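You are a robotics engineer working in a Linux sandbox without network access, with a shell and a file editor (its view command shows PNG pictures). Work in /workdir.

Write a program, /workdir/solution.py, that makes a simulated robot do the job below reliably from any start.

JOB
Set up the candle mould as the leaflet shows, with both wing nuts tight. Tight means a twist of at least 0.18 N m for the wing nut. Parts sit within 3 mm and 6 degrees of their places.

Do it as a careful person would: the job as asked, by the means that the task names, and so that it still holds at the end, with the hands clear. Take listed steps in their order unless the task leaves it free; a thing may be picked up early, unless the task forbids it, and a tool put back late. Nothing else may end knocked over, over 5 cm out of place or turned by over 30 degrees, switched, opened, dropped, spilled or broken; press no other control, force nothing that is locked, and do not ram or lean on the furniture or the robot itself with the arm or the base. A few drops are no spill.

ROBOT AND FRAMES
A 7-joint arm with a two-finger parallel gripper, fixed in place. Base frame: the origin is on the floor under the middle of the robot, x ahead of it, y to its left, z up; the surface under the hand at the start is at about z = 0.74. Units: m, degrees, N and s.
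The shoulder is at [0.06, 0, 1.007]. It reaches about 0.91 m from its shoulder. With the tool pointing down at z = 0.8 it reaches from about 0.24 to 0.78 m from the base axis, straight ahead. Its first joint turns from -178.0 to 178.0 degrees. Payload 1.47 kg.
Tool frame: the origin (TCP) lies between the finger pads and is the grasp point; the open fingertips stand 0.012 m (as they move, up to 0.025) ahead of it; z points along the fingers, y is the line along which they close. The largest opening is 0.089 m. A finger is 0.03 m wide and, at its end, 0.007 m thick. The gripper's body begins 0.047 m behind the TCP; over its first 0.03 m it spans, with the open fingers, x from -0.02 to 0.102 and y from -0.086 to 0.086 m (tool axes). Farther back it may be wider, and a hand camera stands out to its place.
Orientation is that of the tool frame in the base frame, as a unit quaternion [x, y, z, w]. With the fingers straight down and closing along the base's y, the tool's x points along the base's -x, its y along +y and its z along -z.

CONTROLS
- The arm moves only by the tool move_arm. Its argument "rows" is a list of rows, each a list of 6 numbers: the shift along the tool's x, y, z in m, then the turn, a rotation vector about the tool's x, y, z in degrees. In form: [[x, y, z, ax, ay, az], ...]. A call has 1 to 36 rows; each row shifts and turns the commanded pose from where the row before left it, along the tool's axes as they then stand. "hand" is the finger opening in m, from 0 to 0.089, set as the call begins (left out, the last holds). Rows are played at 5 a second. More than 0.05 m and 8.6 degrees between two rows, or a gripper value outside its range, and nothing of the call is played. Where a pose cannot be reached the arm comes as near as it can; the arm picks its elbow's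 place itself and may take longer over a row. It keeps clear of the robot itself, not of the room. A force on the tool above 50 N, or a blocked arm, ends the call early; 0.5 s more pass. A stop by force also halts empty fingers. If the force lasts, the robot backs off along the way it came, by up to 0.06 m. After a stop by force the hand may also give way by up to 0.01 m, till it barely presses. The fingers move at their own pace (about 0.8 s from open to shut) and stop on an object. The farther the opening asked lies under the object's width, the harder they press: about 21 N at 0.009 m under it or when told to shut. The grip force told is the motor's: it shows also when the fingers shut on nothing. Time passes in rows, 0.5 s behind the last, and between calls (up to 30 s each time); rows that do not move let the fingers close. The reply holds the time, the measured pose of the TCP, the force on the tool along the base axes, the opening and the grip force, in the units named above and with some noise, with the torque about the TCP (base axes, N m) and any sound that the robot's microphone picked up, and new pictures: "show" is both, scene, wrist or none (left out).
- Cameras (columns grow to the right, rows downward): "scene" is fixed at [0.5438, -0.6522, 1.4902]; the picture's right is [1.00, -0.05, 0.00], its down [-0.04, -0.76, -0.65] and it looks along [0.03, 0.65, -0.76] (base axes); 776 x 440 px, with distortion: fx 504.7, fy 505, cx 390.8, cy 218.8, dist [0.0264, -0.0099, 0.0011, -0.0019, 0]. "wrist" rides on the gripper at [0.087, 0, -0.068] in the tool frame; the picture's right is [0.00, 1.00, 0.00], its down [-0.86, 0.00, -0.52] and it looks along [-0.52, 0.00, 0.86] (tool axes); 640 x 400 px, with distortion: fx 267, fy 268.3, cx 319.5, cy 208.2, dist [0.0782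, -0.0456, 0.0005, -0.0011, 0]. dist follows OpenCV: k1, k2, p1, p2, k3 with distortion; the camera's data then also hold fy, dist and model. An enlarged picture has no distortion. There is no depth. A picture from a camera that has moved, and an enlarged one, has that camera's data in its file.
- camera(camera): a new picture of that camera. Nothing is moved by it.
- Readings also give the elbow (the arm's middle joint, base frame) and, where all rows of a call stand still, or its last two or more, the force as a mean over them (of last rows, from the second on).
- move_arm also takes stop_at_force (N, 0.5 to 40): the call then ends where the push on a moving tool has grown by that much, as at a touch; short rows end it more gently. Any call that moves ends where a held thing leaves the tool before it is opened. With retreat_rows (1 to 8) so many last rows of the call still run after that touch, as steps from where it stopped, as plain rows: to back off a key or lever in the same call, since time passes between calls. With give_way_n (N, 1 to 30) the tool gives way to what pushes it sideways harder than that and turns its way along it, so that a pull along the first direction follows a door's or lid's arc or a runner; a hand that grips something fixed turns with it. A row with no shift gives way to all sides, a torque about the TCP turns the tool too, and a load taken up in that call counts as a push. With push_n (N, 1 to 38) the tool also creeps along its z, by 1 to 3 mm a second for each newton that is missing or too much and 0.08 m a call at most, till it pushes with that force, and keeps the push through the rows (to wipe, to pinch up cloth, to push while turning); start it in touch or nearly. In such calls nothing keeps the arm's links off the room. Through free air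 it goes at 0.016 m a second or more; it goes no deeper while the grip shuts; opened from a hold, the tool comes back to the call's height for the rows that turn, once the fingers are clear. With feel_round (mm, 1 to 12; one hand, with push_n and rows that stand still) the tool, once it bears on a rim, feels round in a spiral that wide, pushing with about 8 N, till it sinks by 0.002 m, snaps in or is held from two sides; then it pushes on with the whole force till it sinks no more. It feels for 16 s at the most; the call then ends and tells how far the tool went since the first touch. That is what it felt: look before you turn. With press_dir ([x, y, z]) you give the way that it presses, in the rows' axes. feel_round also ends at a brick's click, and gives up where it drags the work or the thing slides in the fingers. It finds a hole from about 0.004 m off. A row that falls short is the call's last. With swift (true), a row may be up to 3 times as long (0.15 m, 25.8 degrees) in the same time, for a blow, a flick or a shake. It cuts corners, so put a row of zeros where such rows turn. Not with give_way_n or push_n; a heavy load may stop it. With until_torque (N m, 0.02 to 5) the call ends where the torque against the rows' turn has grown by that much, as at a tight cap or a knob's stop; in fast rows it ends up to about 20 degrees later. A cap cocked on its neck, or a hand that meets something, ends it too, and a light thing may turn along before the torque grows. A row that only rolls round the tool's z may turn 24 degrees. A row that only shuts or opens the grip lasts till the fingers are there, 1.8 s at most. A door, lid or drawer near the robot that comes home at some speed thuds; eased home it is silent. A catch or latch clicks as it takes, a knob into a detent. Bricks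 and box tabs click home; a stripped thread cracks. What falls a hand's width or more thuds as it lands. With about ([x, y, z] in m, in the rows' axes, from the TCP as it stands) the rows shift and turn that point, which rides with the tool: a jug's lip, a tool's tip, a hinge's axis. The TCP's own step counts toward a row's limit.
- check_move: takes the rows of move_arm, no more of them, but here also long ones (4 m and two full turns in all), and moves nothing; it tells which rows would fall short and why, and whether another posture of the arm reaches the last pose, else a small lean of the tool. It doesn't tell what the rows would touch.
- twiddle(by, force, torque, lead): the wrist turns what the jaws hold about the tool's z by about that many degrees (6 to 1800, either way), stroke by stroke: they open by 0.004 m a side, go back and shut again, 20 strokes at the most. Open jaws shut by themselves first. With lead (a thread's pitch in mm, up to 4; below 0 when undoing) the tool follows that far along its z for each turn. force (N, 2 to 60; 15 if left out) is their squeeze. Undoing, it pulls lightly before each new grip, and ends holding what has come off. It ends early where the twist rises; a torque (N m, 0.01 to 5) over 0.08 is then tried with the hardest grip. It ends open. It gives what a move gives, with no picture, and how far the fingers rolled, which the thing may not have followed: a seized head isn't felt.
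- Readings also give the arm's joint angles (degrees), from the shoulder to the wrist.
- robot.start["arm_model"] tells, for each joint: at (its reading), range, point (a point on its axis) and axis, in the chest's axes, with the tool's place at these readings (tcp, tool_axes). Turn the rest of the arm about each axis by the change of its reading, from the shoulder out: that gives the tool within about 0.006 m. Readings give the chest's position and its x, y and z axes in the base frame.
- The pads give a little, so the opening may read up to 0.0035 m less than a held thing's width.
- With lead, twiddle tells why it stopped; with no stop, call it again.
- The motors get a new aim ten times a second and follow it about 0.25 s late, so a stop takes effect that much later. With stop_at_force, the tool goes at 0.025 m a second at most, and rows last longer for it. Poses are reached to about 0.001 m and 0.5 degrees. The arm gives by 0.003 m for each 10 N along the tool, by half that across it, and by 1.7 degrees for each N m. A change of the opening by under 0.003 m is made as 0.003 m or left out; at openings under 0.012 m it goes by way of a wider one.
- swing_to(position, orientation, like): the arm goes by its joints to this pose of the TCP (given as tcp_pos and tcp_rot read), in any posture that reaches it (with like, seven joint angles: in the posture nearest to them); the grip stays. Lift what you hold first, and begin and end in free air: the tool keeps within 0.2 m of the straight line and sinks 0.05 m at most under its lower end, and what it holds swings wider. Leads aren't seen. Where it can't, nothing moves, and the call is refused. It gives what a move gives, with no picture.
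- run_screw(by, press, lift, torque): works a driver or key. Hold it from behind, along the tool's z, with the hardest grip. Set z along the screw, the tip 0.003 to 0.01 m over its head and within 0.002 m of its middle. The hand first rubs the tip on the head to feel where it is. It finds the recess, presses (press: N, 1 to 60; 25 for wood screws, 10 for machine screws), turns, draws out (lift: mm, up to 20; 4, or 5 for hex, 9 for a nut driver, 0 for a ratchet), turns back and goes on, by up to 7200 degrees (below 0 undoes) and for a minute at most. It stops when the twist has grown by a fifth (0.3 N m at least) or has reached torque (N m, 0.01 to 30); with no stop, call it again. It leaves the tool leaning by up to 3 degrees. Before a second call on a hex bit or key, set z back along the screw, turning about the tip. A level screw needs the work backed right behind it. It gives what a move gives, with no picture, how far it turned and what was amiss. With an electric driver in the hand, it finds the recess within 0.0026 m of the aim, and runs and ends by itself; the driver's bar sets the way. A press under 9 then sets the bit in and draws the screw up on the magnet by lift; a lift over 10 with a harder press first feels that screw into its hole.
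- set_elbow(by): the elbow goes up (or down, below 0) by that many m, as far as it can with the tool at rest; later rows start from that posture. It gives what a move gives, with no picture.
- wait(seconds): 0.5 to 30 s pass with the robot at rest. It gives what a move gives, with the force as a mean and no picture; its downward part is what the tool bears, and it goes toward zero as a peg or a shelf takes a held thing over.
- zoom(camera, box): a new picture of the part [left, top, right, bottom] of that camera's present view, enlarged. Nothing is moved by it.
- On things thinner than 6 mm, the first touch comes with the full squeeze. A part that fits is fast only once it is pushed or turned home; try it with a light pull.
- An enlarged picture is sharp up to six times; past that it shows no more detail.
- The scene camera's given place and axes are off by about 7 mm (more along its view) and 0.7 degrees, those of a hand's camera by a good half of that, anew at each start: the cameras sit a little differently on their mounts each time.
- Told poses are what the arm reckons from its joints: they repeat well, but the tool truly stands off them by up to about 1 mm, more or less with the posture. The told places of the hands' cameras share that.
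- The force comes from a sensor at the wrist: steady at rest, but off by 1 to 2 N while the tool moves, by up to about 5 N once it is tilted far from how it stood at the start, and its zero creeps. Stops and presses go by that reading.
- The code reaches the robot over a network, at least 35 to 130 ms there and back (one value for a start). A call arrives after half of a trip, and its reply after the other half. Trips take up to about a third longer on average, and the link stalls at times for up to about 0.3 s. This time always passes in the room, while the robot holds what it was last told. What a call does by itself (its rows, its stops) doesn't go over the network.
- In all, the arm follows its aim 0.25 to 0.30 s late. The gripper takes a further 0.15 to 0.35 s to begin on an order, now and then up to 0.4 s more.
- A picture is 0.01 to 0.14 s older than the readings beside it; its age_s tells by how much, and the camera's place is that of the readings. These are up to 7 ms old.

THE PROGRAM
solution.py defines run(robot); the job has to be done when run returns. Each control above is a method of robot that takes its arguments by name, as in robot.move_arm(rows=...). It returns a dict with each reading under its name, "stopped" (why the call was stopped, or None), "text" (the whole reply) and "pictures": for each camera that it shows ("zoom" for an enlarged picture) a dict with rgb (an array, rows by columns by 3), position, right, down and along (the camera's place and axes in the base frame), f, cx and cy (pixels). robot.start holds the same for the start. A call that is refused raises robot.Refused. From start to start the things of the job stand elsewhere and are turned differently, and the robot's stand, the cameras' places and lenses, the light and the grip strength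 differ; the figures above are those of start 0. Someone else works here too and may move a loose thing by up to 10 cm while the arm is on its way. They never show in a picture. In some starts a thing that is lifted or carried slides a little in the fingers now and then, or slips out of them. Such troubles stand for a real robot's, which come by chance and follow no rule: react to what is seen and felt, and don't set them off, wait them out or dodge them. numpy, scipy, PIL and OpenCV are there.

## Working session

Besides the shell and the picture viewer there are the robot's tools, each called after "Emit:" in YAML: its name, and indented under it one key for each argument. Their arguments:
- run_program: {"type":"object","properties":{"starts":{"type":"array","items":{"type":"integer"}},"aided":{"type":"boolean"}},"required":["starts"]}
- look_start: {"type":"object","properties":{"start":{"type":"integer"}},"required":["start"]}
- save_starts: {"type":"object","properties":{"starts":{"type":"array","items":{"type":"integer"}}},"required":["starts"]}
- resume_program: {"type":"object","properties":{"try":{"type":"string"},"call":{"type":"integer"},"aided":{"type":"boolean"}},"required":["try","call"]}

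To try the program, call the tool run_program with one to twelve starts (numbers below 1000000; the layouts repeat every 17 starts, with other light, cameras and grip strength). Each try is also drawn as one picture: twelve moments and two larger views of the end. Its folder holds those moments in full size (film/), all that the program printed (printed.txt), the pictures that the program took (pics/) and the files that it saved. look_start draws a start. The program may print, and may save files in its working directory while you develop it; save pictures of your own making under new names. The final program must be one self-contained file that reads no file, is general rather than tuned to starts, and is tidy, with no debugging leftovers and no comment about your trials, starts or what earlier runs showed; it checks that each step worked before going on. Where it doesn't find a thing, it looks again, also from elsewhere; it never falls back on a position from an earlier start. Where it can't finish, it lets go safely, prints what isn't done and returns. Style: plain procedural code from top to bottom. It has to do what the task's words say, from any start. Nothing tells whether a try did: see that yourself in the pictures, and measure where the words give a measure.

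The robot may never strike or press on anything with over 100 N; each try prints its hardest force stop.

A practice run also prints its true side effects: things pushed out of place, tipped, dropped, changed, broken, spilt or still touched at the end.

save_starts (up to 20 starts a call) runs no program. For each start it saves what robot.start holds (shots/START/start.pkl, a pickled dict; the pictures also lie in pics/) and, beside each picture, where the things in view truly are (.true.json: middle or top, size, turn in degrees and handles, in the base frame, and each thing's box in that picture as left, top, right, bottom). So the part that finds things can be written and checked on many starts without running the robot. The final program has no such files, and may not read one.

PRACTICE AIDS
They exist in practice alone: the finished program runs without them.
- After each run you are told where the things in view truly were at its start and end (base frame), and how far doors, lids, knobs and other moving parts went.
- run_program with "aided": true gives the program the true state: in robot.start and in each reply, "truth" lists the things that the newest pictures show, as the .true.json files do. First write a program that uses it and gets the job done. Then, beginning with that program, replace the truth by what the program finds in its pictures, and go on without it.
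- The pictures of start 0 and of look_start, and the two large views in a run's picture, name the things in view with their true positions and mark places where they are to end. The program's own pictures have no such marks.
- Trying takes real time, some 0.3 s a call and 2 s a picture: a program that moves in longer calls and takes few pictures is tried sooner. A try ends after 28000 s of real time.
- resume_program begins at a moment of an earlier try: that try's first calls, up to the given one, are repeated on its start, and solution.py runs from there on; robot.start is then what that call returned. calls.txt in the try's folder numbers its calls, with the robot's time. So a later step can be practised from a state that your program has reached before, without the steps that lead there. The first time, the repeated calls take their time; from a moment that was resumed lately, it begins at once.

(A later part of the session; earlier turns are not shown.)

```bash
cd /workdir && ls && wc -l src/*.py && cat build.sh && cat mkres.py && ls runs | tail -30
```

```text
MUJOCO_LOG.TXT
build.sh
cal.pkl
cases.pkl
chain.py
cover.py
cover2.py
cv.py
data
dbg.py
dims.json
drops.py
e1.py
e10.py
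e2.py
e3.py
e4.py
e5.py
e6.py
e7.py
e8.py
e9.py
ed.py
exp1.py
exp2.py
exp3.py
fin.py
hs.py
hs2.py
ins.py
l.py
lay.py
lay2.py
lay_a.png
lay_b.png
layouts.json
lg.sh
lib0.py
m.png
m1.py
m2.py
measure.py
mkres.py
mkset.py
mont.py
o1.txt
o2.txt
pics
q1.py
q2.py
q3.py
q4.py
q5.py
q6.py
q7.py
q8.py
res.py
routes102.png
routes110.png
routes111.png
runs
sheet.py
shots
slides.py
solution.py
src
src_018
src_022
src_025
src_027
src_028
src_029
src_031
src_032
src_033
src_034
st1.py
start0
t1.py
t10.py
t11.py
t12.py
t13.py
t14.py
t15.py
t2.py
t3.py
t4.py
t5.py
t6.py
t7.py
t8.py
t9.py
torture.py
tq.sh
tv.py
vis0.py
  218 src/a_models.py
  289 src/b_vision.py
  247 src/c_motion.py
  253 src/d_plan.py
  240 src/e_seek.py
  518 src/f_task.py
 1765 total
cat src/a_models.py src/b_vision.py src/c_motion.py src/d_plan.py src/e_seek.py src/f_task.py > solution.py
[ "$1" = dbg ] && cat dbg.py >> solution.py
[ "$1" = tort ] && cat dbg.py torture.py >> solution.py && echo "_P=dict($2);_MAX=$3" >> solution.py
python -c "import ast;ast.parse(open('solution.py').read())"; wc -l solution.py
import sys,pickle,base64,zlib,os
run,n,moves,mishap=sys.argv[1],int(sys.argv[2]),int(sys.argv[3]),int(sys.argv[4])
c=pickle.load(open(f'runs/{run}/pics.pkl','rb'))[n]
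import numpy as np
def plain(a):
    if isinstance(a,np.ndarray): return f'np.array({a.tolist()})'
    if isinstance(a,dict): return '{'+','.join(f'{k!r}:{plain(v)}' for k,v in a.items())+'}'
    if isinstance(a,np.generic): return repr(a.item())
    return repr(a)
os.system('cat src/a_models.py src/b_vision.py src/c_motion.py src/d_plan.py src/e_seek.py src/f_task.py > solution.py')
open('solution.py','a').write(f'''
def fasten(names):
    for n in names: THINGS[n]['tight'] = 2
def run(robot):
    list_things()
    for k, t in {plain(c['things'])}.items(): THINGS[k].update(t)
    S.update(robot=robot, held={plain(c['held'])}, mishap={bool(mishap)}, surveys=0, table={float(c['table'])}, mount_error={plain(c['mount'])})
    keep(robot.start); S['aim'] = S['tool']
    S['lens'] = picture_record(robot.camera(camera='wrist')['pictures']['wrist'], S['tool'], [])
    for _ in range({moves}):
        if not any(what_is_left()): break
        try: next_move()
        except (RuntimeError, ValueError, robot.Refused) as trouble:
            print('trying again:', trouble); S['mishap'] = True
        except LookupError as trouble:
            print('giving up:', trouble); break
    withdraw(); print(what_is_left())
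'''+open('dbg.py').read())
print('call',c['call'],c['held'] and c['held']['name'])
031_start165
031_start166
031_start167
031_start168
031_start169
032_start170
032_start171
032_start172
032_start173
032_start174
032_start175
032_start176
032_start177
033_start173
033_start175
033_start178
033_start179
033_start180
033_start181
033_start182
033_start183
034_start173
034_start175
034_start179
034_start180
034_start300
034_start301
034_start302
034_start303
035_start300
```

```bash
cd /workdir && cat src/f_task.py
```

```text
# ---------------------------------------------------------------- picking up and setting down

def sight(name):
    """Checks from the hand's present place that the thing is still there; if it is not, finds it again."""
    thing = THINGS[name]
    play, span = (10, 10, 0.2, 4, 4, 20) if thing['kind'] == 'nut' else ON_TABLE, 0.005
    if thing['on'] == 'block':
        play, span = (0.7, 0.7, 0.5, 1.5, 1.5, 0.1), 0.002
        if not refresh('block', [snap(corners_of('block'))], ON_TABLE, 0.005):
            seek('block')
            return False
    pics = [snap(corners_of(name), 0.015)]
    if out_of_view(name, pics) or refresh(name, pics, play, span) and refresh(name, pics, play, 0.0015):
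        return True
    seek(name)
    return False


def back_out(name, out):
    """Leaves a thing that the fingers missed; if it is not the first miss, it has to be found anew."""
    rise(0.05, out=out)
    if THINGS[name]['misses'] > 1:
        THINGS[name]['pose'] = None
    return False


def pick(name, plan):
    """Takes the thing with the planned grip; tells whether it is in the hand."""
    thing = THINGS[name]
    planned = thing['pose']
    thing['misses'] += 1
    out = way_out(planned @ plan['pose'], plan)
    travel(shift(*0.05 * out) @ planned @ plan['pose'], hand=plan['open'])
    if not sight(name):
        return False
    if 'round' in thing['kind'] or thing['kind'] == 'pin':
        thing['pose'] = thing['pose'] @ turn(z=rotvec(inv(thing['pose']) @ planned)[2])
    was, now = (apply(pose, MODELS[thing['kind']]['middle']) for pose in (planned, thing['pose']))
    spin = rotvec(thing['pose'] @ inv(planned))
    if norm(now - was) > 0.008 or norm(spin * [2, 2, 1]) > 8:
        return False
    tool = shift(*now) @ turn(z=spin[2]) @ shift(*-was) @ planned @ plan['pose']
    low = thing['kind'] in ('nut', 'pin') and lowest(tool, plan) < floor_of(name) + 0.003
    glide(line(S['aim'], shift(*0.03 * out) @ tool))
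    if sink(0.026 if low else 0.03, 6, 0.005, out) and S['tool'][2, 3] > tool[2, 3] + 0.005:
        return back_out(name, out)
    if low:
        sink(0.01, 2.5, 0.001, out)
    set_hand(plan['shut'])
    if not plan['shut'] + 0.0025 < S['width'] < plan['width'] + 0.004:
        set_hand(plan['open'])
        return back_out(name, out)
    pose = inv(S['tool']) @ thing['pose']
    pose[1, 3] -= apply(pose, apply(plan['pose'], reach_of_tips(plan['width']) * UP))[1]
    S['held'] = dict(name=name, pose=pose, grip=plan, tries=0)
    thing.update(pose=None, on=None, strayed=False)
    rise(0.05 if plan['use'] == 'spare' else 0.03, 0.006, out)
    return True


def load_corners():
    return apply(S['tool'] @ S['held']['pose'], MODELS[THINGS[S['held']['name']]['kind']]['V'])


def measure_load(pic, pushed=False):
    """Finds anew how the thing lies in the hand. It may have slid downward between the pads, or upward if it was
    pushed, or, less likely, have swung there; the grip squashes a seal."""
    held = S['held']
    kind, tool, width = THINGS[held['name']]['kind'], pic['tool'], held['grip']['width']
    squash = np.diag([1, min(1, S['width'] / width) if 'seal' in kind else 1, 1, 1])
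    bare, covers = [dict(pic, riders=[(hand_model(min(S['width'], width - 0.001)), tool)])], covering()
    pads = tool @ shift(z=reach_of_tips(S['width']) - 0.008) @ turn(y=np.degrees(np.arctan2(-tool[2, 0], -tool[2, 2])))
    play, fits = (0.7, 0.5, 4, 8 if held['grip']['skew'] else 1, 1.5, 2), []
    for drop, (aside, swing) in product(range(-8 * pushed, 30 if MODELS[kind]['radius'] > 0.045 else 9, 4),
                                        ((0, 0), (4, 0), (-4, 0), (0, 6), (0, -6), (0, 12), (0, -12))):
        start = twist(np.array([aside, 0, drop, 0, swing, 0]), pads) @ tool @ squash @ held['pose']
        pose, share = fit(bare, kind, start, play, 0.003, covers, pads)
        moved = inv(pads) @ pose @ inv(tool @ squash @ held['pose']) @ pads
        fits.append((share - min(0.2, (abs(drop) / 10 + abs(aside) + norm(rotvec(moved))) * 0.015), pose))
    pose, share = fit(bare, kind, max(fits, key=lambda f: f[0])[1], play, 0.001, covers, pads)
    if share > SEEN:
        pose = inv(tool) @ pose
        held['pose'] = placed(turn(*rotvec(inv(squash) @ pose)), pose[:3, 3])
        pic['riders'][1] = MODELS[kind], tool @ held['pose']
    return share > SEEN


def let_go():
    held, S['held'] = S['held'], None
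    put(held['name'], S['tool'] @ held['pose'])
    THINGS[held['name']]['misses'] = 0
    set_hand(held['grip']['open'])


def set_down(spot):
    """Sets the held thing on the table at that pose.
    A nut rolls or rights itself, and from a spare grip anything may topple: these have to be found anew."""
    name, grip = S['held']['name'], S['held']['grip']
    travel(shift(z=0.025) @ spot @ inv(S['held']['pose']))
    if grip['use'] != 'spare':
        measure_load(snap(load_corners()))
    tool = spot @ inv(S['held']['pose'])
    if strain(tool) < 100 and lowest(tool, grip) > S['table'] - 0.002 and grip['use'] != 'spare':
        glide(line(S['aim'], shift(z=0.008) @ tool))
    sink(0.028 if grip['use'] == 'spare' else 0.04, 3)
    check_grip()
    let_go()
    put(name, placed(spot, [*THINGS[name]['pose'][:2, 3], spot[2, 3]]))
    THINGS[name]['moved'] = True
    if grip['use'] == 'spare' or name in NUTS:
        THINGS[name]['pose'] = None
    rise(0.05, out=way_out(S['aim'], grip))


def grip_as_it_is():
    return dict(S['held']['grip'], pose=inv(S['held']['pose']), cost=0)


def shove(name):
    """Shoves a thing that no grip reaches into the open, where it has to be found anew."""
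    plan = plan_shove(name)
    if not plan:
        raise LookupError(f'the {name} lies where the hand cannot take it')
    tool, way = plan
    travel(shift(z=0.03) @ tool, hand=0.0)
    if not sink(0.03, 4, 0.004):
        follow(line(S['aim'], shift(*way) @ S['aim'], 0.005), stop_at_force=6)
    put(name, shift(*(S['tool'] - tool)[:2, 3]) @ THINGS[name]['pose'])
    THINGS[name]['pose'] = None
    rise(0.05)


def put_aside():
    """Empties the hand: the thing goes to a free spot, as gently as its grip allows."""
    held = S['held']
    plan = plan_move(held['name'], [grip_as_it_is()], room())
    pose = S['tool'] @ held['pose']
    foot = pose[2, 3] - load_corners()[:, 2].min()
    set_down(plan['spot'] if plan else placed(pose, free_spots(held['name'])[0] + foot * UP))


# ---------------------------------------------------------------- putting things into their places

def seat_error(name):
    """How far a thing is from its place: sideways and upward in metres, and its tilt."""
    thing = THINGS[name]
    off = inv(THINGS[thing['onto']]['pose'] @ thing['at']) @ thing['pose']
    return norm(off[:2, 3]), off[2, 3], tilt(off)


def centre_on_stud(name, pics):
    """Trims the base's noted pose so that it is exact at the top of this nut's stud."""
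    stud = THINGS['base']['pose'] @ shift(x=THINGS[name]['at'][0, 3])
    pose, share = fit(pics, 'stud', stud, (1, 1, 0.01, 0.01, 0.01, 0.01), 0.001, covering('base'))
    if share > SEEN:
        put('base', pose @ inv(stud) @ THINGS['base']['pose'])


def line_up(name, seat, gap, pics):
    """Holds the thing gap above its way in, and measures both it and what it goes onto."""
    thing = THINGS[name]
    for _ in range(3):
        goal = THINGS[thing['onto']]['pose'] @ seat
        tool = shift(z=thing['entry'] + gap) @ goal @ inv(S['held']['pose'])
        final = np.array([shift(z=thing['slack']) @ goal @ inv(S['held']['pose'])])
        if strain(tool) + crowding(body_points(final, S['width']), [height_map(0)])[0] >= 100:
            break
        if norm(tool[:2, 3] - S['aim'][:2, 3]) > 0.015:
            travel(tool)
        else:
            glide(line(S['aim'], tool))
        way_in = apply(goal, np.array([0 * UP, thing['entry'] * UP]))
        pics.append(snap(np.vstack([load_corners(), way_in]), min(gap, 0.02)))
        if not measure_load(pics[-1]):
            pics.pop()
        elif any(refresh(below, pics, (1, 1, 0.4, 0.05, 0.05, 0.3), 0.002, 0.002) or out_of_view(below, pics)
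                 for below in (thing['onto'], 'base')):
            if name in NUTS:
                centre_on_stud(name, pics)
            return
        else:
            pics.clear()
            seek('base')
    raise RuntimeError(f'the {name} could not be lined up')


def push_in(height, force):
    """Pushes the held thing on till the tool is down at that height; the aim leads more and more as the arm gives."""
    for lead in np.array([0.2, 0.6, 1]) * force / 1500:
        stopped = sink(S['aim'][2, 3] - height + lead, force)
        check_grip()
        if stopped or S['tool'][2, 3] < height + 0.001:
            return


def insert(name, seat):
    """Lowers the held thing into its place, and lets go of it once it is both felt and seen to be in.
    If it stops short it is tried a little to the sides, and with a little more slack each time."""
    thing, pics = THINGS[name], []
    if 'tube' in name:
        line_up(name, seat, ABOVE_PIN, [])
    line_up(name, seat, 0.032, pics)
    for attempt, nudge in enumerate(((0, 0), (0, 0), (1, 0), (-1, 0), (0, 1), (0, -1), (2, 0), (-2, 0))):
        line_up(name, seat, 0.02 if name in NUTS else 0.012, pics)
        goal = THINGS[thing['onto']]['pose'] @ seat
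        tool = goal @ inv(S['held']['pose'])
        tool = shift(*0.0007 * np.array(nudge) @ [unit(tool[:2, 0]), unit(tool[:2, 1])]) @ tool
        glide(line(S['aim'], shift(z=thing['entry'] + 0.002) @ tool, 0.005))
        sink(thing['entry'] + 0.005, 4, 0.0015)
        check_grip()
        pushed = thing['push'] > 0 and 0.001 < S['tool'][2, 3] - tool[2, 3] < thing['entry'] - 0.0015
        if pushed:
            push_in(tool[2, 3], thing['push'])
        left = S['tool'][2, 3] - tool[2, 3]
        if left < thing['slack'] + 0.0002 * attempt:
            measure_load(snap(load_corners()), pushed)
            if norm((S['tool'] @ S['held']['pose'] - goal)[:3, 3]) < thing['slack'] + 0.004:
                let_go()
                thing['on'] = thing['onto']
                put(name, shift(z=max(0, left)) @ goal)
                rise(0.04)
                return
        rise(max(0.002, thing['entry'] + 0.006 - left), 0.005)
    raise RuntimeError(f'the {name} did not go in')


def press(name, force):
    """Presses a seal or a tube home with the fingertips; the aim draws inward as the loaded arm gives outward.
    Tells whether there was room for it."""
    width, roll = 0.0 if 'seal' in name else 0.036, angle(np.array([1, 0, 0]), S['aim'][:3, 0], UP)
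    top = [*THINGS[name]['pose'][:2, 3], corners_of(name)[:, 2].max() + reach_of_tips(width)]
    turns = np.arange(-180, 180, 10)
    tools = np.array([placed(turn(z=roll + more) @ turn(x=180), top) for more in turns])
    cost = strain(tools) + abs(turns) / 60 + crowding(body_points(shift(z=-0.004) @ tools, width), room(name))
    tool = tools[np.argmin(cost)]
    if cost.min() >= 100:
        return False
    if norm(rotvec(inv(S['aim']) @ tool)) > 12 or norm(S['aim'][:2, 3] - top[:2]) > 0.02:
        travel(shift(z=0.04) @ tool, hand=width)
    glide(line(S['aim'], shift(z=0.015) @ tool), hand=width)
    sink(0.02, 4, 0.003)
    way = force / 1200 * np.array([*-0.25 * unit(tool[:2, 3] - SHOULDER[:2]), -1])
    follow(line(S['aim'], shift(*way) @ S['aim'], 0.0025), stop_at_force=force)
    glide(line(S['aim'], shift(z=0.01) @ tool, 0.01))
    rise(0.03, hand=0.036)
    return True


def look_over(name):
    """Looks at a thing on the mould and notes where it truly is; tells whether it was seen."""
    thing = THINGS[name]
    pics = [snap(corners_of(name), 0.02)]
    refresh(thing['onto'], pics, (0.5, 0.5, 0.3, 0.05, 0.05, 0.2), 0.0015, 0 if 'tube' in name else 0.002)
    play = (0.7, 0.7, 3, 2, 2, 10 if name in NUTS else 2)
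    return refresh(name, pics, play, 0.005) and refresh(name, pics, play, 0.0015)


def settle(name):
    """Checks a thing in its place, and presses it home if it stands high; a seal that holds a pin is left to its tube.
    A fault has to show from three sides."""
    thing, views = THINGS[name], list(VIEWS[:2])
    forces = [22, 36, 36] if 'seal' in name or 'tube' in name else []
    while True:
        seen = look_over(name)
        if seen and on_its_way_in(name):
            _, above, lean = seat_error(name)
            if above < thing['tolerance'] and lean < (8 if name in NUTS else 3) or riding_on(name):
                thing['done'] = True
                return
            if forces and press(name, forces.pop(0)):
                continue
        if not views:
            thing.update(pose=thing['pose'] if seen else None, on=None)
            raise RuntimeError(f'the {name} does not sit right')
        go_and_see(middle_of(name), 0.22, *views.pop(), name=name)


def on_its_way_in(name):
    aside, above, lean = seat_error(name)
    return aside < 0.004 and above < THINGS[name]['entry'] + ('round' in name) * 0.001 - 0.0005 and lean < 12


def deliver():
    """Takes the held thing to where its plan says. After a failure it is planned anew from how the thing lies
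    in the hand; after two it is put aside, to be taken anew."""
    held = S['held']
    name, plan = held['name'], held['grip']
    held['tries'] += 1
    if held['tries'] == 2 and 'seat' in plan:
        plan = plan_insertion(name, [grip_as_it_is()], room())
    if held['tries'] > 2 or not plan:
        put_aside()
    elif 'seat' in plan:
        insert(name, plan['seat'])
        settle(name)
    else:
        set_down(plan['spot'])


def recover(name):
    """Finds a thing that is lost. It may have fallen into its place.
    If the fingers will not shut, it has lodged behind them and is let out over a free spot."""
    thing = THINGS[name]
    if S['mishap'] and not S['held']:
        travel(HOME, hand=0.0)
        if S['width'] > 0.003:
            thing['last'] = shift(*free_spots(name)[0])
            travel(placed(HOME, thing['last'][:3, 3] + 0.035 * UP))
            set_hand(0.088)
    seek(name)
    if thing['onto'] and THINGS[thing['onto']]['pose'] is not None and on_its_way_in(name):
        thing['on'] = thing['onto']


def shielded(name):
    """Whether this seal, pin or tube is under the bridge or within its tube, where no mishap reaches it."""
    shape, _, part = name.partition(' ')
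    return shape in SIDES and (THINGS['bridge']['on'] == 'base'
                               or part != 'tube' and norm(middle_of(f'{shape} tube') - middle_of(name)) < 0.06)


def check_mould():
    """Looks whether a mishap has shifted the base or a part that stands open on it; such a part is no longer done."""
    pics = []
    for view in VIEWS[1:3]:
        go_and_see(middle_of('base'), 0.3, *view, name='base')
        pics.append(snap(corners_of('base')))
    if not refresh('base', pics, ON_TABLE, 0.005):
        seek('base')
    for name in riding_on('base'):
        kind, pose = THINGS[name]['kind'], THINGS[name]['pose']
        share, count = support(pics, kind, pose, covering(name))
        if share < FOUND and count > support(pics, kind, pose, [])[1] / 2 and not shielded(name):
            THINGS[name]['done'] = False
    S['mishap'] = False


def work_on(names):
    """Takes one of these things and puts it into its place, or where it is easier to take.
    A thing that has strayed comes first, as it may lie in the others' way; else the easiest does."""
    for name in names:
        if THINGS[name]['on'] == THINGS[name]['onto']:
            go_and_see(middle_of(name), name=name)
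            return settle(name)
    plans = {name: plan for name in names if (plan := plan_for(name))}
    if not plans:
        return shove(names[0])
    name = min(plans, key=lambda name: (not THINGS[name]['strayed'], plans[name]['cost']))
    if pick(name, plans[name]):
        deliver()


# ---------------------------------------------------------------- the wing nuts

def over_nut(name, height, roll):
    """The upright tool over a nut's stud, with its TCP height above the bridge's top."""
    p = apply(THINGS['base']['pose'] @ THINGS[name]['at'], (height - 0.006) * UP)
    return placed(turn(z=azimuth(p)) @ turn(x=180) @ turn(z=roll), p)


def see_nut(name):
    """Looks at a nut on its stud: the tool's roll that closes along its wings, and how far it has yet to go down."""
    thing = THINGS[name]
    travel(over_nut(name, 0.065, 0), hand=0.054)
    pics = [snap(corners_of(name), 0.012)]
    refresh('base', pics, (0.7, 0.7, 0.3, 0.05, 0.05, 0.2), 0.002)
    seat, play = THINGS['base']['pose'] @ thing['at'], (0.2, 0.2, 3, 0.2, 0.2, 15)
    pose = max((fit(pics, 'nut', seat @ shift(z=z) @ turn(z=yaw), play, 0.003, covering(name))
                for z in (0, -0.003, -0.006) for yaw in range(0, 180, 20)), key=lambda f: f[1])[0]
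    put(name, pose)
    centre_on_stud(name, pics)
    pose, share = fit(pics, 'nut', pose, play, 0.0015, covering(name))
    put(name, pose)
    if share < SEEN:
        thing.update(pose=None, on=None, done=False)
        raise RuntimeError(f'the {name} is not on its stud')
    return angle(over_nut(name, 0, 0)[:3, 1], pose[:3, 0], -UP), seat_error(name)[1] + 0.006


def rolls(degrees, step, lead=0.0):
    """Poses that roll the tool about its z, following a thread of this lead."""
    angles = np.linspace(0, degrees, int(abs(degrees) / step) + 2)[1:]
    return [S['aim'] @ shift(z=lead * a / 360) @ turn(z=a) for a in angles]


def reach_nut(name, height, roll, opening):
    """Lowers the open fingers round a nut; tells whether they got there."""
    follow(rolls(roll - polar(S['aim'])[5], 23), hand=opening)
    tool = over_nut(name, height, roll)
    glide(line(S['aim'], shift(z=0.02) @ tool))
    return not sink(0.02, 5, 0.004) or S['tool'][2, 3] < tool[2, 3] + 0.002


def run_down(name, roll, strokes):
    """Spins the free nut down by its wing tips, half a turn a stroke."""
    roll = (roll + 150) % 180 - 150
    if reach_nut(name, 0.0315, roll, 0.054):
        for stroke in range(strokes):
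            if stroke:
                follow([S['aim']] * 3 + rolls(-180, 23, PITCH), hand=0.054)
            set_hand(0.028)
            if S['width'] < 0.036 or follow(rolls(180 if stroke else 90 - roll, 23, PITCH), until_torque=0.15):
                break
    set_hand(0.054)
    rise(0.025)


def tighten(name, roll):
    """Takes the nut by the flats of its wings and turns it on; returns the twist that it then withstands."""
    held = 0.0
    if reach_nut(name, 0.0122 + reach_of_tips(0.0045), (roll + 90 + 150) % 180 - 150, 0.018):
        rest = S['reply']['torque'][2]
        set_hand(0.0)
        if S['width'] > 0.003 and follow(rolls(125, 3.5, PITCH), until_torque=TWIST):
            follow([S['aim'] @ turn(z=2)] * 3)
            held = S['reply']['torque'][2] - rest
    set_hand(0.02)
    rise(0.025)
    return held


def fasten(names):
    """Turns the higher of the loose nuts further down, so that the bridge stays level."""
    name = max(names, key=lambda name: seat_error(name)[1] - THINGS[name]['tight'])
    roll, height = see_nut(name)
    strokes = int((height - 0.0005) / (PITCH / 2))
    if strokes > 0:
        run_down(name, roll, strokes)
    else:
        THINGS[name]['tight'] += tighten(name, roll) > 0.22
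    put(name, shift(z=-max(strokes, 0.7) * PITCH / 2) @ THINGS[name]['pose'])


# ---------------------------------------------------------------- the job

def list_things():
    """Every part with what it goes onto and where. Heights above that place: entry, where its way in begins;
    short, where the fingers can take it no further; slack, where they may let go; tolerance, where it may end.
    push is the force that it may take."""
    def add(name, kind, onto=None, x=0, z=0, entry=0, short=0, slack=0, tolerance=0, push=0):
        THINGS[name] = dict(kind=kind, onto=onto, at=shift(x / 1000, 0, z / 1000), entry=entry / 1000,
                            short=shift(z=short / 1000), slack=slack / 1000, tolerance=tolerance / 1000, push=push,
                            pose=None, last=None, on=None, done=False, moved=False, strayed=False, misses=0, tight=0)

    THINGS.clear()
    for name in ('base', 'leaflet', 'block'):
        add(name, name)
    for shape in SIDES:
        seal = f'{shape} seal'
        add(seal, seal, 'base', SEAT_X[shape], 15, entry=6.2, short=4, slack=5.1, tolerance=1.3)
        add(f'{shape} pin', 'pin', seal, 0, 13, entry=12, slack=2, tolerance=2.5, push=20)
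        add(f'{shape} tube', f'{shape} tube', seal, 0, 16, entry=9, slack=6, tolerance=1.3, push=16)
    add('bridge', 'bridge', 'base', 0, 111, entry=28, slack=2, tolerance=1.5, push=8)
    for name, x in zip(NUTS, STUD_X):
        add(name, 'nut', 'base', x, 131, entry=8, slack=3.5, tolerance=3)


def what_is_left():
    """The parts that are not yet in their places, and the nuts that have not yet twice withstood the twist."""
    return ([name for step in STEPS for name in THINGS if step in name and not THINGS[name]['done']],
            [name for name in NUTS if THINGS[name]['tight'] < 2])


def next_move():
    """Does the next piece of the job, in the leaflet's order."""
    unplaced, loose = what_is_left()
    lost = [name for name, thing in THINGS.items() if thing['pose'] is None]
    if S['held'] and 'base' not in lost:
        deliver()
    elif any(THINGS[name]['last'] is None for name in lost):
        find_things()
    elif lost:
        recover(lost[0])
    elif S['mishap']:
        check_mould()
    elif unplaced:
        work_on([name for name in unplaced if name.split()[-1] == unplaced[0].split()[-1]])
    else:
        fasten(loose)


def withdraw():
    """Leaves the hand empty, open and high above the table."""
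    for _ in range(3):
        try:
            if S['held']:
                put_aside()
            travel(HOME, hand=0.06)
            return
        except (RuntimeError, ValueError, S['robot'].Refused) as trouble:
            print('while withdrawing:', trouble)


def run(robot):
    list_things()
    S.update(robot=robot, held=None, mishap=False, surveys=0, table=TABLE, mount_error=np.eye(4))
    keep(robot.start)
    S['lens'] = picture_record(robot.start['pictures']['wrist'], S['tool'], [])
    swing_home()
    for _ in range(120):
        if not any(what_is_left()):
            break
        try:
            next_move()
        except (RuntimeError, ValueError, robot.Refused) as trouble:
            print('trying again:', trouble)
            S['mishap'] = True
        except LookupError as trouble:
            print('giving up:', trouble)
            break
    withdraw()
    unplaced, loose = what_is_left()
    if unplaced or loose:
        print('not in place:', ', '.join(unplaced) or 'nothing', '- not tight:', ', '.join(loose) or 'nothing')
    else:
        print('the mould is set up and both nuts are tight')
```

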